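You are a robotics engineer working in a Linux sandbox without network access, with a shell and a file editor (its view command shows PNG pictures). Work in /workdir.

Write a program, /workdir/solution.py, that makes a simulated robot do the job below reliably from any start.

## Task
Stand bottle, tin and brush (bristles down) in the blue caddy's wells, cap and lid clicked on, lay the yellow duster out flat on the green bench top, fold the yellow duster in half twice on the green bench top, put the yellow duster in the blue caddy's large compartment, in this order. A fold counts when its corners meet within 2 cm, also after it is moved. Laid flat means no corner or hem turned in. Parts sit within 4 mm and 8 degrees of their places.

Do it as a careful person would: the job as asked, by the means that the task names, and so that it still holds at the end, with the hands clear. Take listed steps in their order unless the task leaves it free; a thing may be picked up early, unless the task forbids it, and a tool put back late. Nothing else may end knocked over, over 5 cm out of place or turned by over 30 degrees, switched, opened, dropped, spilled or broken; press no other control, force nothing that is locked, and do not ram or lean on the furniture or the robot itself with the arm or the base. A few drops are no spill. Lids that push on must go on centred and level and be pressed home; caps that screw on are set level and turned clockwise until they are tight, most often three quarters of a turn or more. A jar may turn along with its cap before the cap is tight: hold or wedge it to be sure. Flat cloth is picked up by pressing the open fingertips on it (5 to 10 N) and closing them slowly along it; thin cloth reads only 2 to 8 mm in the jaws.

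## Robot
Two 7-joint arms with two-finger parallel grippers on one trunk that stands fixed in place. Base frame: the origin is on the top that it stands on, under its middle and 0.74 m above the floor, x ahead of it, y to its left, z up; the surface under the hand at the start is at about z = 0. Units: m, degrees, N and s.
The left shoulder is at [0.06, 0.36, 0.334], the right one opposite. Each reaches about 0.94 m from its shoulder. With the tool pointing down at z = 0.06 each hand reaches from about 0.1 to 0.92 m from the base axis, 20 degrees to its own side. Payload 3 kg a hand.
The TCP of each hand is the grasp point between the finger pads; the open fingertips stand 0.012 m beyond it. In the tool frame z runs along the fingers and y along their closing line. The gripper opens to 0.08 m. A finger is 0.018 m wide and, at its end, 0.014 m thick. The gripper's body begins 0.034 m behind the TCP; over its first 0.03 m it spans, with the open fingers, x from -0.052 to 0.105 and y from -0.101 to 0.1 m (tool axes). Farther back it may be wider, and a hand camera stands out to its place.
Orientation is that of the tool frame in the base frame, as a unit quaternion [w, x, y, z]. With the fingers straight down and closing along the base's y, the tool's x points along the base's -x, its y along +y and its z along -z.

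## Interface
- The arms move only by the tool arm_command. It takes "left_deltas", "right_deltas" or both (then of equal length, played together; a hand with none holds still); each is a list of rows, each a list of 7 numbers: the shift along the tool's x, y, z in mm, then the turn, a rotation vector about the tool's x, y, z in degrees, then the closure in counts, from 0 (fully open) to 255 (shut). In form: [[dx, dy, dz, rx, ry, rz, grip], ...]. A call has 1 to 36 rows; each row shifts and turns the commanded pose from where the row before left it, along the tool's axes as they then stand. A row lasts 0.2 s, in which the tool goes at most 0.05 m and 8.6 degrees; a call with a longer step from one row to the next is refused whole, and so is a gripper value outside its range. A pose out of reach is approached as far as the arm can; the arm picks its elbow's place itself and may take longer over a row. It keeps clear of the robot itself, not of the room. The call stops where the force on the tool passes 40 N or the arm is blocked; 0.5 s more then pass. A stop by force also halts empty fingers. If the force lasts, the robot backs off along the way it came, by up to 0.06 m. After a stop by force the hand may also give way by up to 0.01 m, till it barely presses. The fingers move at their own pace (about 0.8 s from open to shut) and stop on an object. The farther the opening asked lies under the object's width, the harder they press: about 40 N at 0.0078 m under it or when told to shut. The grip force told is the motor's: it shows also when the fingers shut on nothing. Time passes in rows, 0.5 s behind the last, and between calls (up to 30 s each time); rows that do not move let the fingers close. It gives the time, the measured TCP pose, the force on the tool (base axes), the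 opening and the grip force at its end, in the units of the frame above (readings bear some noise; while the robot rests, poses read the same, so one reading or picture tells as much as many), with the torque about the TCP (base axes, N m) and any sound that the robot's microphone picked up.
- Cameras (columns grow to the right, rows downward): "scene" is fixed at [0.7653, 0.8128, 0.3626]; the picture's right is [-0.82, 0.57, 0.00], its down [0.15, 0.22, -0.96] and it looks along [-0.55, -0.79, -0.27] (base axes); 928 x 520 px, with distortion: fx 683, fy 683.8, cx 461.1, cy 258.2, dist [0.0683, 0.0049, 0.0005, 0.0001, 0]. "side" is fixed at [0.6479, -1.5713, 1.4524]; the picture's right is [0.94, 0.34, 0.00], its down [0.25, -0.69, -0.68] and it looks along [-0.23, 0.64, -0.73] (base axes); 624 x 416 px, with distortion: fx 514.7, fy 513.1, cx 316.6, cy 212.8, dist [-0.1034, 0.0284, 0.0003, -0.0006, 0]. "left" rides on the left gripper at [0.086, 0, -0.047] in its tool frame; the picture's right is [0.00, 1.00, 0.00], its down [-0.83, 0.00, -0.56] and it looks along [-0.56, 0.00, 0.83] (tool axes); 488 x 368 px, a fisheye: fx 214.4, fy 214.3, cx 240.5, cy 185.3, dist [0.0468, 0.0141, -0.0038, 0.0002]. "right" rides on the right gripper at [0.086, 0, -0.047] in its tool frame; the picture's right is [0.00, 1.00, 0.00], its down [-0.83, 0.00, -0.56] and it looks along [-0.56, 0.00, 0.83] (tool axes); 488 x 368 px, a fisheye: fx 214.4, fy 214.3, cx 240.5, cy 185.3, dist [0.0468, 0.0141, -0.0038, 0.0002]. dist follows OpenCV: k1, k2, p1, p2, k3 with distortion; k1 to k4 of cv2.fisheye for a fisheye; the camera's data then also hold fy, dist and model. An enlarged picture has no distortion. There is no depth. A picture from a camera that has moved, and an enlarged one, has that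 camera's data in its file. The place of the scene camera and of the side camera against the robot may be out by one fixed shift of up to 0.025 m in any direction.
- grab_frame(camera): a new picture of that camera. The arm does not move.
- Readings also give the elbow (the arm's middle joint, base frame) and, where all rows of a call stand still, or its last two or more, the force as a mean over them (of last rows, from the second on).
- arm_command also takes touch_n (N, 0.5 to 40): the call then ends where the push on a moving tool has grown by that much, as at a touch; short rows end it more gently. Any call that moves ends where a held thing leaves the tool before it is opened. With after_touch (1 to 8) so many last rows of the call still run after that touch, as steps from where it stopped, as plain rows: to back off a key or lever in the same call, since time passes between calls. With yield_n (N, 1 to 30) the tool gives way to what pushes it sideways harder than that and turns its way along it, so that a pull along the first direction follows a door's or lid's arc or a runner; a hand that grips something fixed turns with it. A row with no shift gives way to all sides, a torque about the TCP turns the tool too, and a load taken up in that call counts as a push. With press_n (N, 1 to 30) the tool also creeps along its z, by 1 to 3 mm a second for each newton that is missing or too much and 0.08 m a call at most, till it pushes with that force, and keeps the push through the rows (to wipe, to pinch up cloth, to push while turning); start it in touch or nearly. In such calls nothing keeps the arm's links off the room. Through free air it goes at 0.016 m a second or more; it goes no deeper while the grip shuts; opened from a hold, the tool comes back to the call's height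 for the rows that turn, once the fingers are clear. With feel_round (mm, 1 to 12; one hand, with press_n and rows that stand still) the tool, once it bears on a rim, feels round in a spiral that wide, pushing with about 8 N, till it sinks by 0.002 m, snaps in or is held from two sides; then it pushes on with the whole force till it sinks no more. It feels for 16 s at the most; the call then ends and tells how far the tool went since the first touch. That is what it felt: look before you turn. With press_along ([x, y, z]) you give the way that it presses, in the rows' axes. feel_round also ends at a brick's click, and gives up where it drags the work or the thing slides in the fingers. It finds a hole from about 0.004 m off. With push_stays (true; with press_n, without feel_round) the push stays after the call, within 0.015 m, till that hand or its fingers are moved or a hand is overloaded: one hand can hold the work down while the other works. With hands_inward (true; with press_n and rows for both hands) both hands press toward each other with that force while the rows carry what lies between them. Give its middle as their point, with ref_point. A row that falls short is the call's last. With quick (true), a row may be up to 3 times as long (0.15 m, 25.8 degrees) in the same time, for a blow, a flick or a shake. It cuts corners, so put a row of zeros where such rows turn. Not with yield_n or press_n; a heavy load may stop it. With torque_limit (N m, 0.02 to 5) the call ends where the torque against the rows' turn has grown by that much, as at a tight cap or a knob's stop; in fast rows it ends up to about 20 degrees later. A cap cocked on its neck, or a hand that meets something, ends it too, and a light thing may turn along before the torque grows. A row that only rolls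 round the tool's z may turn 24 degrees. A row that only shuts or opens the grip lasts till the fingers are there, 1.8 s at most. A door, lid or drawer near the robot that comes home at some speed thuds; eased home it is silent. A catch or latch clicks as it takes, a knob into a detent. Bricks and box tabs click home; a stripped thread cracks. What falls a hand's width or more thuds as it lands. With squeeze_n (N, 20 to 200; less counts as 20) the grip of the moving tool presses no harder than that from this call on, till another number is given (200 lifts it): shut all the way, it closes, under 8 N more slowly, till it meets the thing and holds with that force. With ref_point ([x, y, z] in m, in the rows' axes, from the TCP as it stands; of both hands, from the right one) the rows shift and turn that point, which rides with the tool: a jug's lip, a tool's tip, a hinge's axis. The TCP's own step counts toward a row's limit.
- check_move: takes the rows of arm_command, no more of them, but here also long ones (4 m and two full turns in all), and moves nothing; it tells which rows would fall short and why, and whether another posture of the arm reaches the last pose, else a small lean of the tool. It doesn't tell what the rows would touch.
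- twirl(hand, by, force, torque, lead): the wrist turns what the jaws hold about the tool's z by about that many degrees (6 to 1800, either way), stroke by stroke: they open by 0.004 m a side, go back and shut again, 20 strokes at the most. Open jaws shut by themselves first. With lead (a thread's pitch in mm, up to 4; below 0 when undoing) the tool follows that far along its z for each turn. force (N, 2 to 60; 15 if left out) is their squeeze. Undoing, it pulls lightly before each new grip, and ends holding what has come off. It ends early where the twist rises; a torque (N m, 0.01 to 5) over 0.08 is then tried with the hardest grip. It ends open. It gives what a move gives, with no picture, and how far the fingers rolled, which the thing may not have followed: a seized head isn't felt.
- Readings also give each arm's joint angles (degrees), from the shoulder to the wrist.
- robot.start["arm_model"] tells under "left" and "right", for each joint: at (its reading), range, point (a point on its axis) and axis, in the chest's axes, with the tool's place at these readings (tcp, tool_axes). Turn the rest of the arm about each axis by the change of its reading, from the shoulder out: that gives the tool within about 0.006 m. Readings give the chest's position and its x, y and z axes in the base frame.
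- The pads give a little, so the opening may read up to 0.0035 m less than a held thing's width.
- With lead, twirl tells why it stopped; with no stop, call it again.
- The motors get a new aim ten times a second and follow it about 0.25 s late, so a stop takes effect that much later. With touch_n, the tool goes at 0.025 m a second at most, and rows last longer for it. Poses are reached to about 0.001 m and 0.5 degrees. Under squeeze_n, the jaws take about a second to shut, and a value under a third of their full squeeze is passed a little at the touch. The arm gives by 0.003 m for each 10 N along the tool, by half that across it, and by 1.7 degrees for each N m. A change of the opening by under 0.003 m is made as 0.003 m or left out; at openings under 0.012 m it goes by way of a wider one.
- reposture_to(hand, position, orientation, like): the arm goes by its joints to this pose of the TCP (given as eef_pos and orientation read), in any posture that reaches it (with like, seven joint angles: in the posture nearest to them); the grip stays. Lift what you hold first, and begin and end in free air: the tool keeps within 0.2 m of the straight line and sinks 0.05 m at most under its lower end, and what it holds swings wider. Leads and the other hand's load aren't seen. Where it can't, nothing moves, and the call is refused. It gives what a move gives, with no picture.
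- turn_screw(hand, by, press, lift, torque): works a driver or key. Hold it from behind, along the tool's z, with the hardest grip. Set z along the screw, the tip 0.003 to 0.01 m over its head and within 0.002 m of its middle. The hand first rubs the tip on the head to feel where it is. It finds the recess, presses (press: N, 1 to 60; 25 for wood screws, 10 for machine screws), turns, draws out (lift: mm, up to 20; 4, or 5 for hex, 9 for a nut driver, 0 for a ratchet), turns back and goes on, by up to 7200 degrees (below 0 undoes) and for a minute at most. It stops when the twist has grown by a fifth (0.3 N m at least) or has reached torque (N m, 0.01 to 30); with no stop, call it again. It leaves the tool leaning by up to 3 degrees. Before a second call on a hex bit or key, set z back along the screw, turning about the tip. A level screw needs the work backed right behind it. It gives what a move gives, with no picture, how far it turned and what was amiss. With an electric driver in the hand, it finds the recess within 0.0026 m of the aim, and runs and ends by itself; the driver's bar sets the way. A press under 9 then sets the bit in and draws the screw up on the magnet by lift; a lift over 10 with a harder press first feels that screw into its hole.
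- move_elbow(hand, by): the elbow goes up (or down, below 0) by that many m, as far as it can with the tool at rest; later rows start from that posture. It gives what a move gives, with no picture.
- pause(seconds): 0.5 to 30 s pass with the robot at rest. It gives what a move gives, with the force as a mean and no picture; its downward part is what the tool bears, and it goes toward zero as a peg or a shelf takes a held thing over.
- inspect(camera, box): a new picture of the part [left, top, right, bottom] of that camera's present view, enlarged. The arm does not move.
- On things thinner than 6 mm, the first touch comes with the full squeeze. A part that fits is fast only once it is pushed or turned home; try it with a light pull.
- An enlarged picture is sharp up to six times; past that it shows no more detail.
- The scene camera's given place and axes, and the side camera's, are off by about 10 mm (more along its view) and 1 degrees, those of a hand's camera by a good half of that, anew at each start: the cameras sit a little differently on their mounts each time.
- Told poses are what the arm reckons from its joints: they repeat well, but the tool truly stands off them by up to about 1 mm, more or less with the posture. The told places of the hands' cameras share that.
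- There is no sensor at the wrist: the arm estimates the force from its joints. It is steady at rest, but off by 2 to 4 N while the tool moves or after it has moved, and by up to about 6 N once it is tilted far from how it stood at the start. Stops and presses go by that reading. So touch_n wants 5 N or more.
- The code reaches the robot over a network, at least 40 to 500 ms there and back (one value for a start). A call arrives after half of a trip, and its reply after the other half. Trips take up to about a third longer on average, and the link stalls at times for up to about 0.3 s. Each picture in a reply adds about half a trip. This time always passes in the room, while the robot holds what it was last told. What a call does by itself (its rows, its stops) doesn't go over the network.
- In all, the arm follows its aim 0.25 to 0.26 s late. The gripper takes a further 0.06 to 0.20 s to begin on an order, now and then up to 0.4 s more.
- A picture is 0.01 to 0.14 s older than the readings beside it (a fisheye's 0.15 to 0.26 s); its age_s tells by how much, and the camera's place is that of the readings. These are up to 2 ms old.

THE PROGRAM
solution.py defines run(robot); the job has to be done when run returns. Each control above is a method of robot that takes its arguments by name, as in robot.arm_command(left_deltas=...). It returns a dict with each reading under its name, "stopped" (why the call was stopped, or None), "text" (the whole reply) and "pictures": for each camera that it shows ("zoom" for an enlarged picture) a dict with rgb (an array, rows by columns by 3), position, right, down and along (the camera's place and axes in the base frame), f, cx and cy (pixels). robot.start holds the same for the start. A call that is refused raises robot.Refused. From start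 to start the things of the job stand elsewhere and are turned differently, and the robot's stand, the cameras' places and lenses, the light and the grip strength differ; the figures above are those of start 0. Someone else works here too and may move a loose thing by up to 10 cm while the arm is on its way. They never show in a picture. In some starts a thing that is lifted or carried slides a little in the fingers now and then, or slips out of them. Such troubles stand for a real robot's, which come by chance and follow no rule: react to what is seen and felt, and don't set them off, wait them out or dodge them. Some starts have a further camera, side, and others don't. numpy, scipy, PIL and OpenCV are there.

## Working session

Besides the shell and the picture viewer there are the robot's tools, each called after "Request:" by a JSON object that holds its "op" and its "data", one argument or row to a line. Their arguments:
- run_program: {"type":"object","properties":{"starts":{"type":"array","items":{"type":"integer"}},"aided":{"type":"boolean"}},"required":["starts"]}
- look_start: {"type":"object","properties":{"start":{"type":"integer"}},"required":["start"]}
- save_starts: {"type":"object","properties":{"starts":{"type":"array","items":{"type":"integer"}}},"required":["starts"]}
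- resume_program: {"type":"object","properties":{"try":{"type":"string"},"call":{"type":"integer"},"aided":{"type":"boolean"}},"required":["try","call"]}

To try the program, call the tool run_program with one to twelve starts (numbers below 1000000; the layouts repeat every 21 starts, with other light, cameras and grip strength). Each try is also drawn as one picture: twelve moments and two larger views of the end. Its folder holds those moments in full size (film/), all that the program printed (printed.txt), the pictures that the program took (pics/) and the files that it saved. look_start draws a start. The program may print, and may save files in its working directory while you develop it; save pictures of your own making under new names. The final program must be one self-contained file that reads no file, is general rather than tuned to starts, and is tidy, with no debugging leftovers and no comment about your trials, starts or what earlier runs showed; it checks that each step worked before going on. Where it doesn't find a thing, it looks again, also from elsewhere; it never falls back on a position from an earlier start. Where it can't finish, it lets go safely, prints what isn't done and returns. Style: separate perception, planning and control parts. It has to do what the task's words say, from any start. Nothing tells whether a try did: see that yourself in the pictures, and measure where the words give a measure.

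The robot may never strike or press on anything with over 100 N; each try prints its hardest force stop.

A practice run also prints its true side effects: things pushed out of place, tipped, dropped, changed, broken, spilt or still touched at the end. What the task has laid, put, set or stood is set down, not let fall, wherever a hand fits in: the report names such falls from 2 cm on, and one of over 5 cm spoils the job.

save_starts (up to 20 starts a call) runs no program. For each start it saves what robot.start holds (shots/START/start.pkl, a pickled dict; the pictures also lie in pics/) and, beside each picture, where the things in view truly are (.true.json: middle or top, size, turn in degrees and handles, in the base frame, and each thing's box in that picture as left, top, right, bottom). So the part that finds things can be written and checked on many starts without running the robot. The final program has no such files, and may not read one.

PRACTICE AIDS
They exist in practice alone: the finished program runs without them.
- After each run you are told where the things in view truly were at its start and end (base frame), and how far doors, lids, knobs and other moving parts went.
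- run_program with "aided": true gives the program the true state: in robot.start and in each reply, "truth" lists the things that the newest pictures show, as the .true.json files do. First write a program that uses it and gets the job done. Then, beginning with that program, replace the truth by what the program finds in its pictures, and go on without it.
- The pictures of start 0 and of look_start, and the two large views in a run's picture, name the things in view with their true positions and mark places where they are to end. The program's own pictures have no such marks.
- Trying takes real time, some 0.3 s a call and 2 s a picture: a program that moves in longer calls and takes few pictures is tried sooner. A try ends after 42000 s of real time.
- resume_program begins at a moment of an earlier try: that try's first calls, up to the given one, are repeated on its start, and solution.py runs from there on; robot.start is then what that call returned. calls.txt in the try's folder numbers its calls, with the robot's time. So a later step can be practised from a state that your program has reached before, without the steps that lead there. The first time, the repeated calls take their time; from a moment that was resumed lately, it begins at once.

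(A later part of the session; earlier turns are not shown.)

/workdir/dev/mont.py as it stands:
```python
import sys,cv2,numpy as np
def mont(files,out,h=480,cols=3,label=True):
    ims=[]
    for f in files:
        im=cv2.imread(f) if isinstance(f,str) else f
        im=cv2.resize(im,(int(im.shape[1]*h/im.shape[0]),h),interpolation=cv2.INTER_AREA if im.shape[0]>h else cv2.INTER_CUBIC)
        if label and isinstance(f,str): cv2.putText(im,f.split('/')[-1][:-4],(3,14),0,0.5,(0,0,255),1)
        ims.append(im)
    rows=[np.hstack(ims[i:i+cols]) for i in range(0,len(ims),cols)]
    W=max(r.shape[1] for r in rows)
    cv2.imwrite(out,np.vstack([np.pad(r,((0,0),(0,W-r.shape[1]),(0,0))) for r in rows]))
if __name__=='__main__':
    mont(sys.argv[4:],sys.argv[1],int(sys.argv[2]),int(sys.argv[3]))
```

```bash
cd /workdir; cat src/b_see.py
```

```text
# ======================================================================================
# Perception
# ======================================================================================

class Picture:
    """A hand camera's picture and its place.  `mount` is the error of the told place:
    a shift and a rotation vector in the camera's own axes."""

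    def __init__(self, data, mount, cast=(0.0, 0.0)):
        self.rgb = cv2.GaussianBlur(np.asarray(data['rgb'], np.float32), (0, 0), 0.9)
        self.told_origin = TO_BENCH @ data['position']
        self.told_axes = TO_BENCH @ np.column_stack([data['right'], data['down'], data['along']])
        self.focal = np.array([data['f'], data.get('fy', data['f'])])
        self.centre = np.array([data['cx'], data['cy']])
        self.bend = np.array([*data['dist'][::-1], 1.0]) if data.get('model') == 'fisheye' else None
        self.cast = np.array(cast)
        self.remount(mount)

    def remount(self, mount):
        self.origin = self.told_origin + self.told_axes @ mount[:3]
        self.axes = self.told_axes @ Rotation.from_rotvec(mount[3:]).as_matrix()

    def project(self, points):
        local = (points - self.origin) @ self.axes
        flat, depth = local[..., :2], local[..., 2:]
        if self.bend is None:
            return self.centre + self.focal * flat / np.maximum(depth, 1e-4)
        angle = np.arctan2(length(flat)[..., None], depth)
        return self.centre + self.focal * unit(flat) * angle * np.polyval(self.bend, angle ** 2)

    def rays(self, pixels):
        flat = (pixels - self.centre) / self.focal
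        if self.bend is None:
            return unit(np.column_stack([flat, np.ones(len(flat))])) @ self.axes.T
        angles = np.linspace(0, 1.5, 300)
        angle = np.interp(length(flat), angles * np.polyval(self.bend, angles ** 2), angles)
        return np.column_stack([unit(flat) * np.sin(angle)[:, None], np.cos(angle)]) @ self.axes.T

    def shows(self, pixels):
        return ((pixels > 2) & (pixels < np.array(self.rgb.shape[1::-1]) - 3)).all(axis=-1)

    def sample(self, pixels):
        pixels = np.clip(pixels, -9999, 9999).astype(np.float32)
        return cv2.remap(self.rgb, pixels[..., 0], pixels[..., 1], cv2.INTER_LINEAR)

    def top_view(self, area, z, cell):
        """The picture laid on a level plane: rows run along v, columns along u."""
        u, v = np.meshgrid(np.arange(area[0], area[1], cell), np.arange(area[2], area[3], cell))
        return self.sample(self.project(np.dstack([u, v, np.full_like(u, z)])))

    def mask(self, colour, rgb=None):
        red, blue = np.moveaxis(tint(self.rgb if rgb is None else rgb) - self.cast, -1, 0)
        return COLOURS[colour](red, blue).astype(np.uint8)


def tint(rgb):
    """Log of red and of blue over green, which shade hardly changes."""
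    logs = np.log(rgb + 6.0)
    return logs[..., [0, 2]] - logs[..., [1]]


# Tints relative to that of the green bench top, which takes the camera's colour cast out.
COLOURS = {
    'blue': lambda red, blue: (blue > 0.28) & (red < 0.2),
    'teal': lambda red, blue: (blue - red > 0.13) & (blue > 0.07) & (blue < 0.31) & (blue - red > 1.6 * blue - 0.15),
    'red': lambda red, blue: (red > 0.55) & (blue > 0.0),
    'wood': lambda red, blue: (red > 0.38) & (red < 0.8) & (blue > -0.38) & (blue < -0.05),
    'cream': lambda red, blue: (red > 0.26) & (red < 0.43) & (blue > -0.09) & (blue < 0.055),
    'yellow': lambda red, blue: (red - blue > 0.62) & (blue < -0.3) & (red < 0.75),
}


def bench_tint(picture):
    """The commonest greenish tint on the bench top."""
    tints = tint(picture.top_view(BENCH, 0.0, 0.005)).reshape(-1, 2)
    return np.median(tints[(tints[:, 0] < -0.1) & (tints[:, 1] < 0.0)], axis=0)


def blobs(mask, smallest):
    mask = cv2.morphologyEx(mask, cv2.MORPH_OPEN, np.ones((3, 3), np.uint8))
    contours, _ = cv2.findContours(mask, cv2.RETR_EXTERNAL, cv2.CHAIN_APPROX_NONE)
    contours = sorted(contours, key=cv2.contourArea, reverse=True)
    return [c[:, 0].astype(float) for c in contours if cv2.contourArea(c) >= smallest]


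def solve(residuals, start, tolerance, rounds=3):
    """Gauss-Newton least squares that discounts residuals beyond the tolerance."""
    values = np.array(start, float)
    for _ in range(rounds):
        now = residuals(values)
        slopes = np.column_stack([residuals(values + step) - now for step in 1e-5 * np.eye(len(values))]) / 1e-5
        weights = 1 / np.sqrt(1 + (now / tolerance) ** 2)
        values -= np.linalg.lstsq(slopes * weights[:, None], now * weights, rcond=1e-6)[0]
    return values


# ---- the caddy, which also serves to calibrate the camera's mount

def caddy_edges():
    """Points on the caddy's edges, their level outward normals, and whether they are on a well."""
    def box(half, count):
        ends = corners(*half, 0.0)
        share = np.linspace(0.12, 0.88, count)[:, None]
        sides = [(a, b) for a, b in zip(ends, np.roll(ends, -1, axis=0))]
        return (np.vstack([a + share * (b - a) for a, b in sides]),
                np.repeat([unit(a + b) for a, b in sides], count, axis=0))

    def circle(radius):
        return ring(radius, 0.0, 48), ring(1.0, 0.0, 48)

    rims = [(box(CADDY_HALF, 24), (0, 0, 0.0255), 1, False)]
    for name, outer, inner, z in (('bottle', circle(0.0240), circle(0.0175), 0.0288),
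                                  ('tin', circle(0.0299), circle(0.0246), 0.0206)):
        rims += [(outer, (*PARTS[name].well, z), 1, True), (inner, (*PARTS[name].well, z), -1, True)]
    rims.append((box((0.0356, 0.0116), 8), (*PARTS['brush'].well, 0.0210), -1, True))
    return (np.vstack([points + middle for (points, _), middle, _, _ in rims]),
            np.vstack([side * normals for (_, normals), _, side, _ in rims]),
            np.concatenate([np.full(len(points), well) for (points, _), _, _, well in rims]))


CADDY_POINTS, CADDY_NORMALS, CADDY_ON_WELL = caddy_edges()


def find_caddy(picture):
    """The caddy's rough place, from its blue outline and the dark wells at one end."""
    cell = 0.002
    for outline in blobs(picture.mask('blue', picture.top_view(BENCH, CADDY_RIM, cell)), 0.03 / cell ** 2):
        middle, size, angle = cv2.minAreaRect((outline * cell + BENCH[::2]).astype(np.float32))
        if np.abs(np.sort(size) / 2 - CADDY_HALF).max() < 0.018:
            yaw = angle if size[0] < size[1] else angle + 90
            places = [Place(*middle, 0.0, wrap(yaw + flip)) for flip in (0, 180)]
            return min(places, key=lambda place: picture.mask('blue', picture.sample(
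                picture.project(place.carry(CADDY_POINTS[CADDY_ON_WELL]))[None])).sum())
    return None


def match_caddy(picture, place, reach):
    """Looks for each caddy edge within reach of where it should be.  Returns the function
    that gives, for any place of the caddy, how far the edges that were found lie from it."""
    points, normals = place.carry(CADDY_POINTS), CADDY_NORMALS @ place.axes.T
    pixels = picture.project(points)
    along = unit(picture.project(points + 1e-4 * np.cross(normals, UP)) - pixels)
    across = along @ [[0, -1], [1, 0]]
    scale = ((picture.project(points + 1e-4 * normals) - pixels) * across).sum(axis=1) / 1e-4
    across, scale = across * np.sign(scale)[:, None], np.abs(scale)

    facing = (unit(picture.origin - points) * normals).sum(axis=1)
    to_green, to_blue, to_dark = (0, 0.7, -0.7), (-0.4, 0, 0.9), (-0.58, -0.58, -0.58)
    change = np.where(CADDY_ON_WELL[:, None], np.where(facing[:, None] < 0, to_blue, to_dark), to_green)
    share = np.linspace(-1, 1, 61)
    lines = pixels[:, None] + across[:, None] * (np.maximum(reach * scale, 2.5)[:, None] * share)[..., None]
    rise = sum(picture.sample(lines + (side * along + 0.7 * across)[:, None])
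               - picture.sample(lines + (side * along - 0.7 * across)[:, None]) for side in (-1.5, 0, 1.5)) / 3
    strength = (rise * change[:, None]).sum(axis=2)
    best = np.argmax(strength * np.exp(-0.5 * share ** 2), axis=1)
    rows = np.arange(len(best))
    found = ((strength[rows, best] > 2.5) & (np.abs(share[best]) < 0.95) & picture.shows(lines).all(axis=1)
             & ((facing < -0.1) | ((facing > 0.1) & CADDY_ON_WELL)))
    if reach > 0.004:
        found &= ~CADDY_ON_WELL
    edges, across = lines[rows, best][found], across[found]
    metres = length(points[found] - picture.origin) / picture.focal[0]
    return lambda at: ((picture.project(at.carry(CADDY_POINTS[found])) - edges) * across).sum(axis=1) * metres


def calibrate(pictures, caddy):
    """Fits the camera's mount and the caddy's place to pictures from several sides."""
    values = np.array([0, 0, 0, 0, 0, 0, caddy.u, caddy.v, caddy.yaw])

    def apply(fit):
        for picture in pictures:
            picture.remount(fit[:6])
        return Place(fit[6], fit[7], 0.0, fit[8])

    for reach in (0.02, 0.01, 0.005, 0.002, 0.0015, 0.001):
        matches = [match_caddy(picture, apply(values), reach) for picture in pictures]

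        def residuals(fit):
            place = apply(fit)
            return np.concatenate([match(place) for match in matches] + [0.02 * fit[:3], 0.02 * fit[3:6]])
        values = solve(residuals, values, 0.3 * reach)
    return values[:6], apply(values), np.median(np.abs(residuals(values)))


def refine_caddy(picture, caddy):
    """The caddy's place as this close picture shows it, or None if it isn't about there."""
    values = np.array(caddy[:4])
    for reach in (0.003, 0.002, 0.001):
        match = match_caddy(picture, Place(*values), reach)
        if len(match(caddy)) < 30:
            return None
        values = solve(lambda fit: np.r_[match(Place(*fit)), fit[2], 0.002 * (fit[3] - caddy.yaw)], values, 0.2 * reach)
    misses = np.abs(match(Place(*values)))
    return Place(*values) if (misses < 0.0003).sum() >= max(30, 0.55 * len(misses)) else None


# ---- the parts

Sighting = namedtuple('Sighting', 'place misfit')
DIRECTIONS = heading(np.arange(0, 360, 10))


def patch_misfit(picture, outline, name, near):
    """Returns the function that gives, for any place of a part, by how much its coloured patch
    would stand out of a blob's outline in each direction."""
    rays = picture.rays(outline)
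    sight = unit(rays.mean(axis=0))
    side = unit(np.cross(sight, picture.axes[:, 0]))
    frame = np.column_stack([side, np.cross(sight, side), sight])

    def extent(vectors):
        local = vectors @ frame
        return ((local[:, :2] / local[:, 2:]) @ DIRECTIONS).max(axis=0)

    patch = PARTS[name].patch
    if name == 'bottle':
        outward = (patch * [1, 1, 0]) @ near.axes.T
        facing = ((picture.origin - near.carry(patch)) * outward).sum(axis=1)
        patch = patch[facing >= min(0, np.median(facing))] if (facing > 0).sum() < 8 else patch[facing > 0]
    seen = extent(rays) + 0.5 / picture.focal[0]
    distance = length(near.carry(patch.mean(axis=0)) - picture.origin)
    return lambda place: (extent(place.carry(patch) - picture.origin) - seen) * distance


def fit_part(picture, outline, name, posture):
    """Fits a part, resting as `posture` says, to a blob: its place on the bench and its turn."""
    middle = posture.carry(PARTS[name].patch).mean(axis=0)
    ray = picture.rays(outline).mean(axis=0)
    spot = picture.origin + ray * (middle[2] - picture.origin[2]) / min(ray[2], -0.05)
    place = posture._replace(u=spot[0] - middle[0], v=spot[1] - middle[1])
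    free = ('u', 'v') if name != 'brush' and posture.tilt == 0 else ('u', 'v', 'yaw')
    for _ in range(2):
        misfit = patch_misfit(picture, outline, name, place)
        values = solve(lambda fit: misfit(place._replace(**dict(zip(free, fit)))),
                       [getattr(place, key) for key in free], 0.001)
        place = place._replace(**dict(zip(free, values)))
    return Sighting(place, np.abs(misfit(place)).mean())
```

```bash
cd /workdir; cat src/d_control.py; cat dev/hook.py; cat dev/offline.py; cat dev/build.sh; cat dev/x26.py
```

```text
# ======================================================================================
# Control
# ======================================================================================

HANDS = ('left', 'right')
ROW_TIME = 0.2
Pace = namedtuple('Pace', 'speed spin quick')        # m/s, degrees/s, whether rows are quick ones
FAST, BRISK = Pace(0.40, 90, True), Pace(0.23, 41, False)
STEADY, SLOW = Pace(0.14, 41, False), Pace(0.025, 10, False)


class Arms:
    """Moves the hands through lists of poses and keeps the newest readings."""

    def __init__(self, robot):
        self.robot = robot
        self.state = robot.start
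        self.model = robot.start['arm_model']
        self.chest = np.array(robot.start['chest position'])
        self.aim = {hand: Pose(0, 0, 0, 45, gap=self.gap(hand)) for hand in HANDS}
        self.sounds = ''

    def gap(self, hand):
        return self.state[hand + '_finger_gap']

    def force(self, hand):
        return TO_BENCH @ self.state[hand + '_contact_force']

    def shoulder(self, hand):
        return TO_BENCH @ (self.chest + self.model[hand]['point'][0])

    def pose(self, hand):
        w, x, y, z = self.state[hand + '_orientation']
        axes = TO_BENCH @ Rotation.from_quat([x, y, z, w]).as_matrix() @ FINGERS_DOWN
        yaw, pitch, roll = Rotation.from_matrix(axes).as_euler('ZYX', degrees=True)
        aim = self.aim[hand]
        return Pose(*TO_BENCH @ self.state[hand + '_eef_pos'], wrap(yaw, aim.yaw), pitch, -roll, aim.gap)

    def rows(self, paths, pace):
        """Rows that lead each hand through its poses, the hands reaching them together."""
        paths = {hand: np.array([self.pose(hand), *(path if isinstance(path, list) else [path])])
                 for hand, path in paths.items()}
        spans = np.array([np.diff(path, axis=0) for path in paths.values()])
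        times = np.maximum(length(spans[..., :3]) / pace.speed, np.abs(spans[..., 3:6]).sum(axis=-1) / pace.spin)
        counts = np.maximum(np.ceil(times.max(axis=0) / ROW_TIME - 1e-6), 1).astype(int)
        rows = {hand: [] for hand in paths}
        for hand, path in paths.items():
            for start, end, count in zip(path, path[1:], counts):
                poses = [Pose(*values) for values in np.linspace(start, end, count + 1)]
                for a, b in zip(poses, poses[1:]):
                    shift = 1000 * (b.point - a.point) @ a.axes
                    spin = Rotation.from_matrix(a.axes.T @ b.axes).as_rotvec(degrees=True)
                    rows[hand].append(np.round([*shift, *spin, 255 * np.clip(1 - end[6] / 0.08, 0, 1)], 4).tolist())
        return rows

    def play(self, rows, **options):
        """Plays rows; False if they were cut short."""
        for first in range(0, len(next(iter(rows.values()))), 36):
            self.note(self.robot.arm_command(**{hand + '_deltas': rows[hand][first:first + 36] for hand in rows},
                                             **options))
            if self.state['stopped'] or any('out of reach' in key for key in self.state):
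                return False
        return True

    def note(self, reply):
        self.state = reply
        self.sounds += str(reply.get('heard', ''))

    def move(self, paths, pace=BRISK, rest=0, **options):
        """Leads hands through poses and lets them rest for so many rows; False if stopped."""
        rows = self.rows(paths, pace)
        for hand, path in paths.items():
            rows[hand] += [[0, 0, 0, 0, 0, 0, rows[hand][-1][6]]] * rest
            self.aim[hand] = path[-1] if isinstance(path, list) else path
        return self.play(rows, **(dict(quick=True) if pace.quick else {}), **options)

    def can_move(self, paths):
        rows = self.rows(paths, Pace(0.5, 100, True))
        reply = self.robot.check_move(**{hand + '_deltas': rows[hand][:36] for hand in rows})
        return 'fall short' not in reply['text']

    def grip(self, hand, gap):
        self.move({hand: self.pose(hand).but(gap=gap)})

    def press(self, hand, force, rows, **options):
        """Presses straight down, however the hand leans."""
        pose = self.pose(hand)
        return self.move({hand: pose}, rest=rows - 1, press_n=force, press_along=(-UP @ pose.axes).tolist(), **options)

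    def swing(self, hand, pose, joints):
        """Goes to a pose by the joints, into the posture nearest to the given one."""
        x, y, z, w = Rotation.from_matrix(TO_BENCH.T @ pose.axes).as_quat()
        try:
            self.note(self.robot.reposture_to(hand=hand, position=(pose.point @ TO_BENCH).tolist(),
                                              orientation=[w, x, y, z], like=[float(q) for q in joints]))
        except self.robot.Refused:
            return False
        self.aim[hand] = pose.but(gap=self.aim[hand].gap)
        return not self.state['stopped']

    def swing_out(self, hand, pose, elbow=30):
        """Goes to a pose with the elbow swung outward, away from the post between the arms."""
        side = 1 if hand == 'right' else -1
        toward = bearing(pose.point - self.shoulder(hand))
        wrist = side * (toward - pose.yaw) + 0.4 * elbow
        return self.swing(hand, pose, [side * (toward - 45) - elbow, 20, elbow, 130, -0.7 * elbow, 40, wrist])


class Eye:
    """The right hand's camera."""

    def __init__(self, robot, arms):
        self.robot, self.arms = robot, arms
        self.mount, self.cast = np.zeros(6), np.zeros(2)
        self.lens = Picture(robot.start['pictures']['right'], self.mount)
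        pose = arms.pose('right')
        self.offset, self.attitude = (self.lens.origin - pose.point) @ pose.axes, pose.axes.T @ self.lens.axes

    def over(self, u, v, z, yaw, pitch=20.0):
        """The hand's pose that puts the camera at a point."""
        return Pose(*(np.array([u, v, z]) - Pose(0, 0, 0, yaw, pitch).axes @ self.offset), yaw, pitch)

    def look(self):
        return Picture(self.robot.grab_frame(camera='right')['pictures']['right'], self.mount, self.cast)

    def zoom(self, point, radius):
        """An enlarged picture of a ball about a point."""
        pose = self.arms.pose('right')
        self.lens.told_origin, self.lens.told_axes = pose.point + pose.axes @ self.offset, pose.axes @ self.attitude
        self.lens.remount(self.mount)
        size = np.array(self.lens.rgb.shape[1::-1])
        half = np.clip(np.arctan(radius / length(point - self.lens.origin)) * self.lens.focal[0], 30, 150)
        middle = np.clip(self.lens.project(np.array(point)), half, size - half)
        box = [int(x) for x in (*(middle - half), *(middle + half))]
        return Picture(self.robot.inspect(camera='right', box=box)['pictures']['zoom'], self.mount, self.cast)


# ---- development hook
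import os, time, pickle, builtins, traceback
np.set_printoptions(precision=4,suppress=True,linewidth=220)
_log=None; _t0=time.time()
def log(*a):
    global _log
    if _log is None: _log=open('log.txt','w')
    _log.write(' '.join(str(x) for x in a)+'\n'); _log.flush()
TN={'bottle':'spray bottle','cap':'teal cap','tin':'polish tin','lid':'red lid','brush':'grille brush','caddy':'blue caddy','duster':'yellow duster'}
class Spy:
    def __init__(s,r):
        s.r=r; s.Refused=r.Refused; s.start=r.start; s.n=0; s.truth={}; s.told={}; s.k=int(os.getcwd().split('start')[-1]); s.keep(r.start)
    def keep(s,o):
        for t in o.get('truth',[]): s.truth[t['name']]=t
        for n,tn in TN.items():
            t=s.truth.get(tn)
            if not t: continue
            if n=='duster': d='%s open %s %s'%(np.round(np.array(t['own_corners'])@TO_BENCH.T,3).tolist(),t.get('lies_open'),t.get('top_z'))
            else: d='%s yaw %s tilt %s'%(np.round(TO_BENCH@t['centre'],4),t['yaw'],t['tilt'])
            if s.told.get(n)!=d: log('      T',n,d); s.told[n]=d
    def at(s,n): return TO_BENCH@s.truth[TN[n]]['centre']
    def __getattr__(s,name):
        f=getattr(s.r,name)
        def call(**kw):
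            try: o=f(**kw)
            except s.Refused as e: log('  REFUSED',name,str(e)[:200]); raise
            s.n+=1
            if name in('grab_frame','inspect'): log('  #%d %s'%(s.n,name))
            elif name=='check_move': log('  #%d check'%s.n,o['text'][:130].replace('\n',' ') if 'fall short' in o['text'] else 'ok')
            else:
                for h in('left','right'):
                    if h+'_deltas' in kw or kw.get('hand')==h:
                        w,x,y,z=o[h+'_orientation']; e=Rotation.from_matrix(TO_BENCH@Rotation.from_quat([x,y,z,w]).as_matrix()@FINGERS_DOWN).as_euler('ZYX',degrees=True)*[1,1,-1]
                        log('  #%d t%.1f w%d %s%s'%(s.n,o['t'],time.time()-_t0,'swing ' if 'hand' in kw else '',h[0]),np.round(TO_BENCH@o[h+'_eef_pos'],4),np.round(e,1),'F',np.round(TO_BENCH@o[h+'_contact_force'],0),'gap',o[h+'_finger_gap'],'gf',round(o[h+'_grasp_force']),'q',np.round(o[h+'_joint angles']).astype(int))
                if o.get('stopped'): log('     STOP',o['stopped'][:100])
                for k in o:
                    if not k.startswith(('left_','right_','chest')) and k not in('t','text','stopped','truth','pictures') and 'allow a turn' not in k and 'stop' not in k: log('     *',k[:50],':',str(o[k])[:110])
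            s.keep(o)
            return o
        return call
def fmt(x):
    if isinstance(x,(float,np.floating)): return '%.4f'%x
    if isinstance(x,np.ndarray): return str(np.round(x,4)).replace('\n','') if x.size<=16 else '<%s>'%(x.shape,)
    if isinstance(x,(tuple,list)): return '('+', '.join(fmt(y) for y in x[:9])+')'
    if isinstance(x,dict): return '{'+', '.join('%s:%s'%(k,fmt(v)) for k,v in x.items())+'}'
    if isinstance(x,(str,int,bool,np.bool_)) or x is None: return str(x)
    return '.'
def trace(owner,*names,enter=False):
    for n in names:
        f=owner[n] if isinstance(owner,dict) else getattr(owner,n)
        def g(*a,_f=f,_n=n,**k):
            if enter: log('>>',_n,fmt(a)[:200])
            r=_f(*a,**k); log('<<' if enter else '   =',_n,'' if enter else [x for x in a if isinstance(x,str)],fmt(r)[:420]); return r
        if isinstance(owner,dict): owner[n]=g
        else: setattr(owner,n,g)
import sys,json,pickle; sys.path.insert(0,'/workdir/dev')
from mont import mont
for f in ('a_common','b_see'): exec(open(f'/workdir/src/{f}.py').read())
np.set_printoptions(precision=4,suppress=True,linewidth=200)
def data(path):
    d=json.load(open(path[:-4]+'.json')); d['rgb']=cv2.imread(path)[:,:,::-1].copy(); return d
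def draw(p,P,scale=2,col=(0,0,255),im=None):
    if im is None: im=cv2.resize(p.rgb[:,:,::-1].astype(np.uint8),None,fx=scale,fy=scale,interpolation=cv2.INTER_CUBIC)
    for x,y in p.project(P):
        if abs(x)<3000 and abs(y)<3000: cv2.circle(im,(int((x+.5)*scale*16-8),int((y+.5)*scale*16-8)),16,col,-1,cv2.LINE_AA,4)
    return im
#!/bin/bash
# usage: build.sh [extra files]  -> solution.py
cd /workdir; cat src/*.py "$@" > solution.py; python3 -m py_compile solution.py && wc -l solution.py
def run(robot):
    r=Spy(robot); arms=Arms(r); eye=Eye(r,arms); R='right'
    def go(p,pace=BRISK,**k): return arms.move({R:p},pace,**k)
    arms.swing('left',Pose(-0.125,0.75,0.293,0,5),[45,-40,-70,135,-45,70,-45])
    go(eye.over(0.40,0.20,0.42,100,20),FAST,rest=1); P=[eye.look()]; eye.cast=P[0].cast=bench_tint(P[0]); c=find_caddy(P[0]); log(fmt(c))
    w=c.carry([0.012,-0.103,0.02])
    for yaw in (0,90,180):
        go(Pose(w[0],w[1],0.15,yaw,-8),FAST,rest=1); P+=[eye.look(),eye.zoom(w,0.11)]
    eye.mount,c,e=calibrate(P,c); log(fmt(eye.mount),fmt(c),e)
    for name,pw in(('bottle',175),('cap',175),('tin',0),('lid',0)):
        part=PARTS[name]; p=r.at(name)
        arms.swing_out(R,Pose(0.07,max(p[1],0.2),0.17,175,-15),35)
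        if name=='bottle':
            sc=r.start['pictures']['scene']; d=TO_BENCH.T@np.array([0.07,0.2,0.22])-sc['position']; x=sc['cx']+sc['f']*(d@sc['right'])/(d@sc['along']); y=sc['cy']+sc['f']*(d@sc['down'])/(d@sc['along'])
            r.inspect(camera='scene',box=[int(x-130),int(max(y-73,0)),int(x+130),int(y+73)])
        H=Pose(p[0],p[1],0.008+part.height+0.045,175,-15,0,min(.08,part.width+0.03))
        go(H,rest=1); pic=eye.zoom(p,0.06); p=r.at(name)
        o=min(blobs(pic.mask(part.colour),500),key=lambda o:length(o.mean(0)-pic.project(p))); s=fit_part(pic,o,name,Place(0,0,.008)); log('seen',name,fmt(s),(s.place.point-p)[:2]*1000)
        G=H.but(u=p[0]+0.003,v=p[1],z=0.008+part.grip)
        go([G.but(z=H.z),G,G.but(gap=0),G.but(gap=0,z=G.z+0.015)],STEADY,rest=1); eye.zoom(p,0.06)
        log('in hand',name,(r.at(name)-arms.pose(R).point)*1000)
        if arms.gap(R)<part.width-0.005: log('missed'); go(H); continue
        w=c.carry([*part.well,part.mouth]); G=G.but(gap=0); z=max(part.mouth+part.grip+0.02,0.11)
        if not go([G.but(z=z),G.but(u=0.08,v=max(G.v,.16),z=z),G.but(u=w[0]-.1,v=w[1],z=z,yaw=pw),G.but(u=w[0],v=w[1],z=part.mouth+part.grip+0.025,yaw=pw)],rest=1): log('lost'); go(arms.pose(R).but(z=.17)); continue
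        pic=eye.zoom(w,0.08); log('refined',fmt(refine_caddy(pic,c)))
        off=r.at(name)-arms.pose(R).point; log('in hand',name,off*1000); up=part.height/2-off[2]
        off[:2]=np.round(off[:2]/.001)*.001
        for du in (0.003,0.002,0.001,0.0):
            O=G.but(u=.62+part.well[0]-off[0]+du,v=.137-off[1],z=part.mouth+up+0.004,yaw=pw)
            arms.sounds=''
            go(O); go(O.but(z=part.seat+up-0.005),SLOW,touch_n=8); foot=arms.pose(R).z-up; log('offset',du,'foot',round(foot,4))
            if part.host:
                arms.press(R,15,4); foot=arms.pose(R).z-up; log('pressed foot',round(foot,4))
            eye.zoom(w,0.06)
            if (foot<part.seat+.004 and not part.host) or arms.sounds: break
            go(arms.pose(R).but(z=O.z))
        q=arms.pose(R).but(gap=part.width+0.012); go([q,q.but(z=0.16)],rest=1); pic=eye.zoom(w,0.08); log('refined',fmt(refine_caddy(pic,c)))
```

```bash
cd /workdir; ls runs/026_start0/pics | head -80; cat runs/026_start0/log.txt | cut -c1-230 | head -120
```

```text
000_left.json
000_left.png
000_right.json
000_right.png
000_scene.json
000_scene.png
000_side.json
000_side.png
004_right.json
004_right.png
006_right.json
006_right.png
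007_zoom.json
007_zoom.png
010_right.json
010_right.png
011_zoom.json
011_zoom.png
013_right.json
013_right.png
014_zoom.json
014_zoom.png
017_zoom.json
017_zoom.png
019_zoom.json
019_zoom.png
022_zoom.json
022_zoom.png
025_zoom.json
025_zoom.png
028_zoom.json
028_zoom.png
033_zoom.json
033_zoom.png
035_zoom.json
035_zoom.png
039_zoom.json
039_zoom.png
042_zoom.json
042_zoom.png
045_zoom.json
045_zoom.png
049_zoom.json
049_zoom.png
056_zoom.json
056_zoom.png
062_zoom.json
062_zoom.png
068_zoom.json
068_zoom.png
071_zoom.json
071_zoom.png
075_zoom.json
075_zoom.png
077_zoom.json
077_zoom.png
081_zoom.json
081_zoom.png
084_zoom.json
084_zoom.png
087_zoom.json
087_zoom.png
091_zoom.json
091_zoom.png
093_zoom.json
093_zoom.png
096_zoom.json
096_zoom.png
100_zoom.json
100_zoom.png
103_zoom.json
103_zoom.png
      T bottle [-0.0841  0.1421  0.051 ] yaw 134.0 tilt 0
      T cap [-0.0127  0.1513  0.02  ] yaw 134.0 tilt 0
      T tin [-0.0474  0.227   0.025 ] yaw 134.0 tilt 0
      T lid [-0.0467  0.3069  0.014 ] yaw 134.0 tilt 0
      T brush [-0.046   0.3726  0.025 ] yaw 134.0 tilt 0
      T caddy [0.6201 0.2397 0.013 ] yaw 135.0 tilt 0
      T duster [[0.322, 0.148, 0.001], [0.218, 0.187, 0.001], [0.221, 0.206, 0.013], [0.343, 0.308, 0.001]] open 0.25 0.068
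  #1 t3.2 w14 swing l [-0.1255  0.7499  0.2926] [-0.1  5.2  0. ] F [-1. -1.  1.] gap 0.08 gf 0 q [ 44 -37 -70 135 -42  69 -47]
  #2 t5.1 w23 r [0.3901 0.2634 0.3464] [99.9 20.  -0.3] F [-4. -1.  1.] gap 0.08 gf 0 q [-16   0  53 114  -6  85 -17]
  #3 grab_frame
(0.6220, 0.2440, 0.0000, 0.0000, 0.0000, 0.0000)
  #4 t8.2 w38 r [0.6339 0.1409 0.1504] [ 0.1 -7.9 -0.2] F [-2.  1. -1.] gap 0.08 gf 0 q [-32   8  32 143 -22  26  64]
  #5 grab_frame
  #6 inspect
  #7 t11.1 w53 r [0.6344 0.141  0.15  ] [90.2 -7.9  0.3] F [-2. -1.  1.] gap 0.08 gf 0 q [-59  12  57 144 -11  24 -38]
  #8 grab_frame
  #9 inspect
  #10 t14.1 w67 r [0.6333 0.1409 0.1501] [180.   -8.1   0. ] F [-3. -0. -2.] gap 0.08 gf 0 q [ -71   29   70  134  -31   46 -114]
  #11 grab_frame
  #12 inspect
[ 0.0027 -0.001   0.0008 -0.0015  0.003   0.0088] (0.6205, 0.2408, 0.0000, -0.2563, 0.0000, 0.0000) 0.00020943614886017738
  #13 t18.2 w86 swing r [0.0699 0.1999 0.1697] [175.1 -14.9  -0.2] F [-2.  0.  1.] gap 0.08 gf 0 q [  1   3  72 147  23  26 -78]
  #14 inspect
  #15 t21.4 w103 r [-0.0841  0.1426  0.1389] [175.2 -15.1   0.2] F [-2.  0.  0.] gap 0.064 gf 0 q [ 30  23  56 140 -26  18 -24]
  #16 inspect
seen bottle ((-0.0809, 0.1402, 0.0080, 0.0000, 0.0000, 0.0000), 0.0021) [ 3.2888 -1.9516]
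  #17 t25.1 w124 r [-0.0807  0.1423  0.0783] [174.8 -15.1   0.2] F [-3.  2. -3.] gap 0.0325 gf 40 q [ 44  29  39 138 -36  10 -17]
      T bottle [-0.0834  0.1428  0.066 ] yaw 135.0 tilt 0
  #18 inspect
in hand bottle [ -2.7577   0.495  -12.3   ]
  #19 t30.5 w164 r [0.6936 0.1384 0.1089] [175.1 -14.9  -0.4] F [-5.  1. -1.] gap 0.0325 gf 40 q [ -68   46   63  121  -39   55 -111]
      T bottle [0.6908 0.1379 0.097 ] yaw 135.0 tilt 0
  #20 inspect
      T bottle [0.6908 0.1379 0.096 ] yaw 135.0 tilt 0
refined (0.6208, 0.2411, 0.0003, -0.1766, 0.0000, 0.0000)
in hand bottle [ -2.7577  -0.495  -12.9   ]
  #21 t31.9 w176 r [0.6994 0.1368 0.089 ] [174.8 -15.1   0.2] F [-4. -0. -3.] gap 0.0325 gf 40 q [ -66   48   61  120  -40   53 -111]
      T bottle [0.6965 0.1365 0.077 ] yaw 135.0 tilt 0
  #22 t33.3 w185 r [0.7005 0.137  0.0811] [174.8 -15.1   0.2] F [-3. -1.  0.] gap 0.0325 gf 40 q [ -65   49   60  120  -41   52 -111]
     STOP stopped in row 3 (right hand): the force on the tool changed by as much as was asked; the commanded 
      T bottle [0.6972 0.1372 0.069 ] yaw 135.0 tilt 0
offset 0.003 foot 0.0252
  #23 inspect
  #24 t34.7 w196 r [0.7002 0.1366 0.0889] [174.8 -15.1   0.2] F [-2.  0. -2.] gap 0.0325 gf 40 q [ -66   48   60  120  -40   53 -111]
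      T bottle [0.6972 0.1372 0.077 ] yaw 135.0 tilt 0
  #25 t35.6 w202 r [0.6989 0.1373 0.0884] [175.3 -15.    0.1] F [-1.  0. -1.] gap 0.0325 gf 40 q [ -66   48   60  120  -40   53 -111]
      T bottle [0.6958 0.1372 0.077 ] yaw 135.0 tilt 0
  #26 t38.1 w220 r [0.6998 0.137  0.0591] [175.2 -15.   -0.2] F [-3. -1.  1.] gap 0.0325 gf 40 q [ -63   51   56  119  -42   51 -111]
     STOP stopped in row 7 (right hand): the force on the tool changed by as much as was asked; the commanded 
      T bottle [0.6972 0.1372 0.047 ] yaw 135.0 tilt 0
      T caddy [0.6215 0.2397 0.013 ] yaw 135.0 tilt 0
offset 0.002 foot 0.0032
  #27 inspect
  #28 t40.4 w229 r [0.6993 0.1372 0.1598] [175.2 -14.9  -0.3] F [-2. -1. -1.] gap 0.0454 gf 0 q [ -71   41   69  120  -33   59 -114]
      T bottle [0.6965 0.1365 0.047 ] yaw 135.0 tilt 0
  #29 inspect
refined (0.6218, 0.2407, -0.0002, 0.1804, 0.0000, 0.0000)
  #30 t43.8 w239 swing r [0.0704 0.1998 0.1702] [175.1 -14.9  -0.1] F [-1.  2. -2.] gap 0.0454 gf 0 q [  1   3  72 147  24  26 -79]
  #31 t45.4 w243 r [-0.0134  0.1517  0.0756] [175.  -15.    0.3] F [-2. -2. -0.] gap 0.0555 gf 0 q [ 43  22  36 147 -10   6 -45]
  #32 inspect
seen cap ((-0.0161, 0.1522, 0.0080, 0.0000, 0.0000, 0.0000), 0.0007) [-3.4185  0.915 ]
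  #33 t48.5 w254 r [-0.0099  0.1513  0.0395] [175.  -15.   -0.3] F [-4. -2.  1.] gap 0.0253 gf 40 q [ 49  28  28 146 -13   1 -44]
      T cap [-0.012  0.152  0.035] yaw 134.0 tilt 0
  #34 inspect
in hand cap [-2.1213  0.7071 -4.5   ]
  #35 t53.7 w275 r [0.6945 0.1362 0.1294] [174.9 -15.1   0.2] F [-2.  1. -1.] gap 0.0253 gf 40 q [ -61   34   56  123  -22   51 -121]
      T cap [0.6923 0.1365 0.125 ] yaw 134.0 tilt 0
  #36 inspect
refined None
in hand cap [-2.2627  0.2828 -4.4   ]
  #37 t55.1 w283 r [0.6987 0.1364 0.1094] [174.9 -15.2   0.2] F [-3.  2. -0.] gap 0.0253 gf 40 q [ -59   36   53  122  -24   49 -121]
      T cap [0.6965 0.1365 0.105 ] yaw 134.0 tilt 0
  #38 t57.1 w290 r [0.6995 0.1376 0.0895] [174.8 -15.   -0.2] F [-1. -2.  0.] gap 0.0253 gf 40 q [ -56   38   50  121  -26   48 -120]
     STOP stopped in row 6 (right hand): the force on the tool changed by as much as was asked; the commanded 
      T bottle [0.6972 0.1372 0.047 ] yaw 135.0 tilt 0
      T cap [0.6965 0.1379 0.085 ] yaw 134.0 tilt 0
offset 0.003 foot 0.0736
  #39 t58.6 w297 r [0.7004 0.1381 0.0892] [175.3 -15.   -0.1] F [-4. -1. 13.] gap 0.0253 gf 40 q [ -56   39   50  121  -26   48 -120]
      T cap [0.6979 0.1379 0.085 ] yaw 135.0 tilt 0
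pressed foot 0.0733
  #40 inspect
  #41 t60.0 w305 r [0.6995 0.1376 0.1035] [175.4 -15.1  -0.3] F [-2.  1.  1.] gap 0.0253 gf 40 q [ -58   37   52  121  -25   49 -120]
      T cap [0.6965 0.1379 0.099 ] yaw 135.0 tilt 1
  #42 t60.9 w310 r [0.6977 0.136  0.1097] [174.7 -15.   -0.2] F [-2. -1.  1.] gap 0.0253 gf 40 q [ -58   36   53  122  -24   50 -120]
      T cap [0.6958 0.1358 0.105 ] yaw 134.0 tilt 1
  #43 t63.0 w319 r [0.699  0.138  0.0898] [174.8 -15.   -0.2] F [-0.  1.  1.] gap 0.0253 gf 40 q [ -56   38   50  121  -26   48 -120]
     STOP stopped in row 6 (right hand): the force on the tool changed by as much as was asked; the commanded 
      T bottle [0.6965 0.1379 0.047 ] yaw 135.0 tilt 0
      T cap [0.6965 0.1379 0.085 ] yaw 134.0 tilt 1
offset 0.002 foot 0.0739
  #44 t64.5 w327 r [0.6994 0.1384 0.0894] [174.9 -14.9   0. ] F [-3. -3. 16.] gap 0.0253 gf 39 q [ -56   38   50  121  -26   47 -120]
      T cap [0.6972 0.1386 0.085 ] yaw 134.0 tilt 0
pressed foot 0.0735
  #45 inspect
  #46 t65.9 w339 r [0.6975 0.137  0.103 ] [174.8 -14.9   0. ] F [-3. -0. -2.] gap 0.0253 gf 40 q [ -58   36   52  122  -25   48 -120]
      T cap [0.6951 0.1365 0.099 ] yaw 134.0 tilt 0
  #47 t66.9 w345 r [0.6977 0.1367 0.1099] [175.4 -14.9  -0.1] F [-2.  0. -1.] gap 0.0253 gf 40 q [ -58   36   52  122  -24   49 -121]
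      T cap [0.6951 0.1365 0.105 ] yaw 135.0 tilt 0
  #48 t68.9 w358 r [0.6979 0.1379 0.0895] [174.9 -15.   -0. ] F [-1.  1.  0.] gap 0.0253 gf 40 q [ -56   38   50  122  -26   47 -120]
     STOP stopped in row 6 (right hand): the force on the tool changed by as much as was asked; the commanded 
      T bottle [0.6958 0.1372 0.047 ] yaw 135.0 tilt 0
      T cap [0.6951 0.1379 0.085 ] yaw 134.0 tilt 0
offset 0.001 foot 0.0736
  #49 t70.4 w368 r [0.6981 0.1385 0.0896] [174.9 -14.8   0.1] F [-1. -1. 13.] gap 0.0253 gf 40 q [ -56   38   50  122  -26   47 -120]
      T cap [0.6958 0.1386 0.085 ] yaw 134.0 tilt 0
pressed foot 0.0737
  #50 inspect
  #51 t71.8 w379 r [0.6966 0.1372 0.1036] [174.9 -14.9   0. ] F [-4.  1. -4.] gap 0.0253 gf 39 q [ -58   36   52  122  -24   48 -120]
      T bottle [0.6951 0.1379 0.047 ] yaw 135.0 tilt 0
      T cap [0.6944 0.1372 0.099 ] yaw 134.0 tilt 0
  #52 t72.8 w384 r [0.6968 0.1369 0.1103] [174.9 -14.8  -0.1] F [-2. -1. -0.] gap 0.0253 gf 40 q [ -58   36   52  122  -24   49 -121]
      T cap [0.6944 0.1372 0.105 ] yaw 134.0 tilt 0
  #53 t74.5 w395 r [0.6972 0.1373 0.0975] [174.9 -15.4   0.3] F [-2.  1.  1.] gap 0.0253 gf 40 q [ -57   37   51  122  -24   48 -121]
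     STOP stopped in row 5 (right hand): the force on the tool changed by as much as was asked; the commanded 
      T bottle [0.6958 0.1372 0.047 ] yaw 135.0 tilt 0
      T cap [0.6944 0.1372 0.093 ] yaw 134.0 tilt 1
offset 0.0 foot 0.0816
  #54 t76.1 w405 r [0.6981 0.1376 0.0893] [175.  -15.3   0.4] F [-2. -0. 14.] gap 0.0253 gf 40 q [ -56   38   50  122  -25   47 -120]
      T cap [0.6951 0.1379 0.085 ] yaw 135.0 tilt 1
pressed foot 0.0734
```

```bash
cd /workdir; python3 dev/mont.py my/m1.png 420 3 runs/026_start0/pics/017_zoom.png runs/026_start0/pics/019_zoom.png runs/026_start0/pics/022_zoom.png runs/026_start0/pics/025_zoom.png runs/026_start0/pics/039_zoom.png runs/026_start0/pics/042_zoom.png; cat shots/0/pics/*right.true.json | head -c 3500
```

```text
{"time_s": 0.0, "things": [{"name": "spray bottle", "centre": [0.041, 0.16, 0.051], "size": [0.034, 0.034, 0.086], "yaw": 134.0, "tilt": 0, "foot_top_z": [0.008, 0.094]}, {"name": "polish tin", "centre": [0.127, 0.194, 0.025], "size": [0.048, 0.048, 0.034], "yaw": 134.0, "tilt": 0, "foot_top_z": [0.008, 0.042]}, {"name": "grille brush", "centre": [0.231, 0.296, 0.025], "size": [0.07, 0.022, 0.034], "yaw": 134.0, "tilt": 0, "foot_top_z": [0.008, 0.042], "box": [439, -20, 464, 9]}, {"name": "teal cap", "centre": [0.098, 0.116, 0.02], "size": [0.026, 0.026, 0.023], "yaw": 134.0, "tilt": 0, "foot_top_z": [0.008, 0.031]}, {"name": "red lid", "centre": [0.184, 0.25, 0.014], "size": [0.05, 0.05, 0.013], "yaw": 134.0, "tilt": 0, "foot_top_z": [0.008, 0.021]}, {"name": "yellow duster", "centre": [0.354, -0.015, 0.019], "corners": [[0.46, -0.025, 0.001], [0.408, 0.07, 0.016], [0.282, 0.056, 0.015], [0.332, -0.123, 0.001]], "top_z": 0.068, "own_corners": [[0.332, -0.123, 0.001], [0.287, -0.022, 0.001], [0.302, -0.011, 0.013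], [0.46, -0.025, 0.001]], "lies_open": 0.25, "box": [217, -40, 383, 91]}, {"name": "green bench top", "top": [0.248, -0.177, 0.0], "size": [1.19, 0.79], "yaw": 135.0}, {"name": "blue caddy's large compartment", "top": [0.636, -0.24, 0.004], "size": [0.208, 0.198], "yaw": 135.0}, {"name": "blue caddy", "centre": [0.608, -0.269, 0.013], "size": [0.22, 0.29, 0.026], "yaw": 135.0, "tilt": 0, "foot_top_z": [0.0, 0.026], "box": [73, 59, 247, 236]}]}
```

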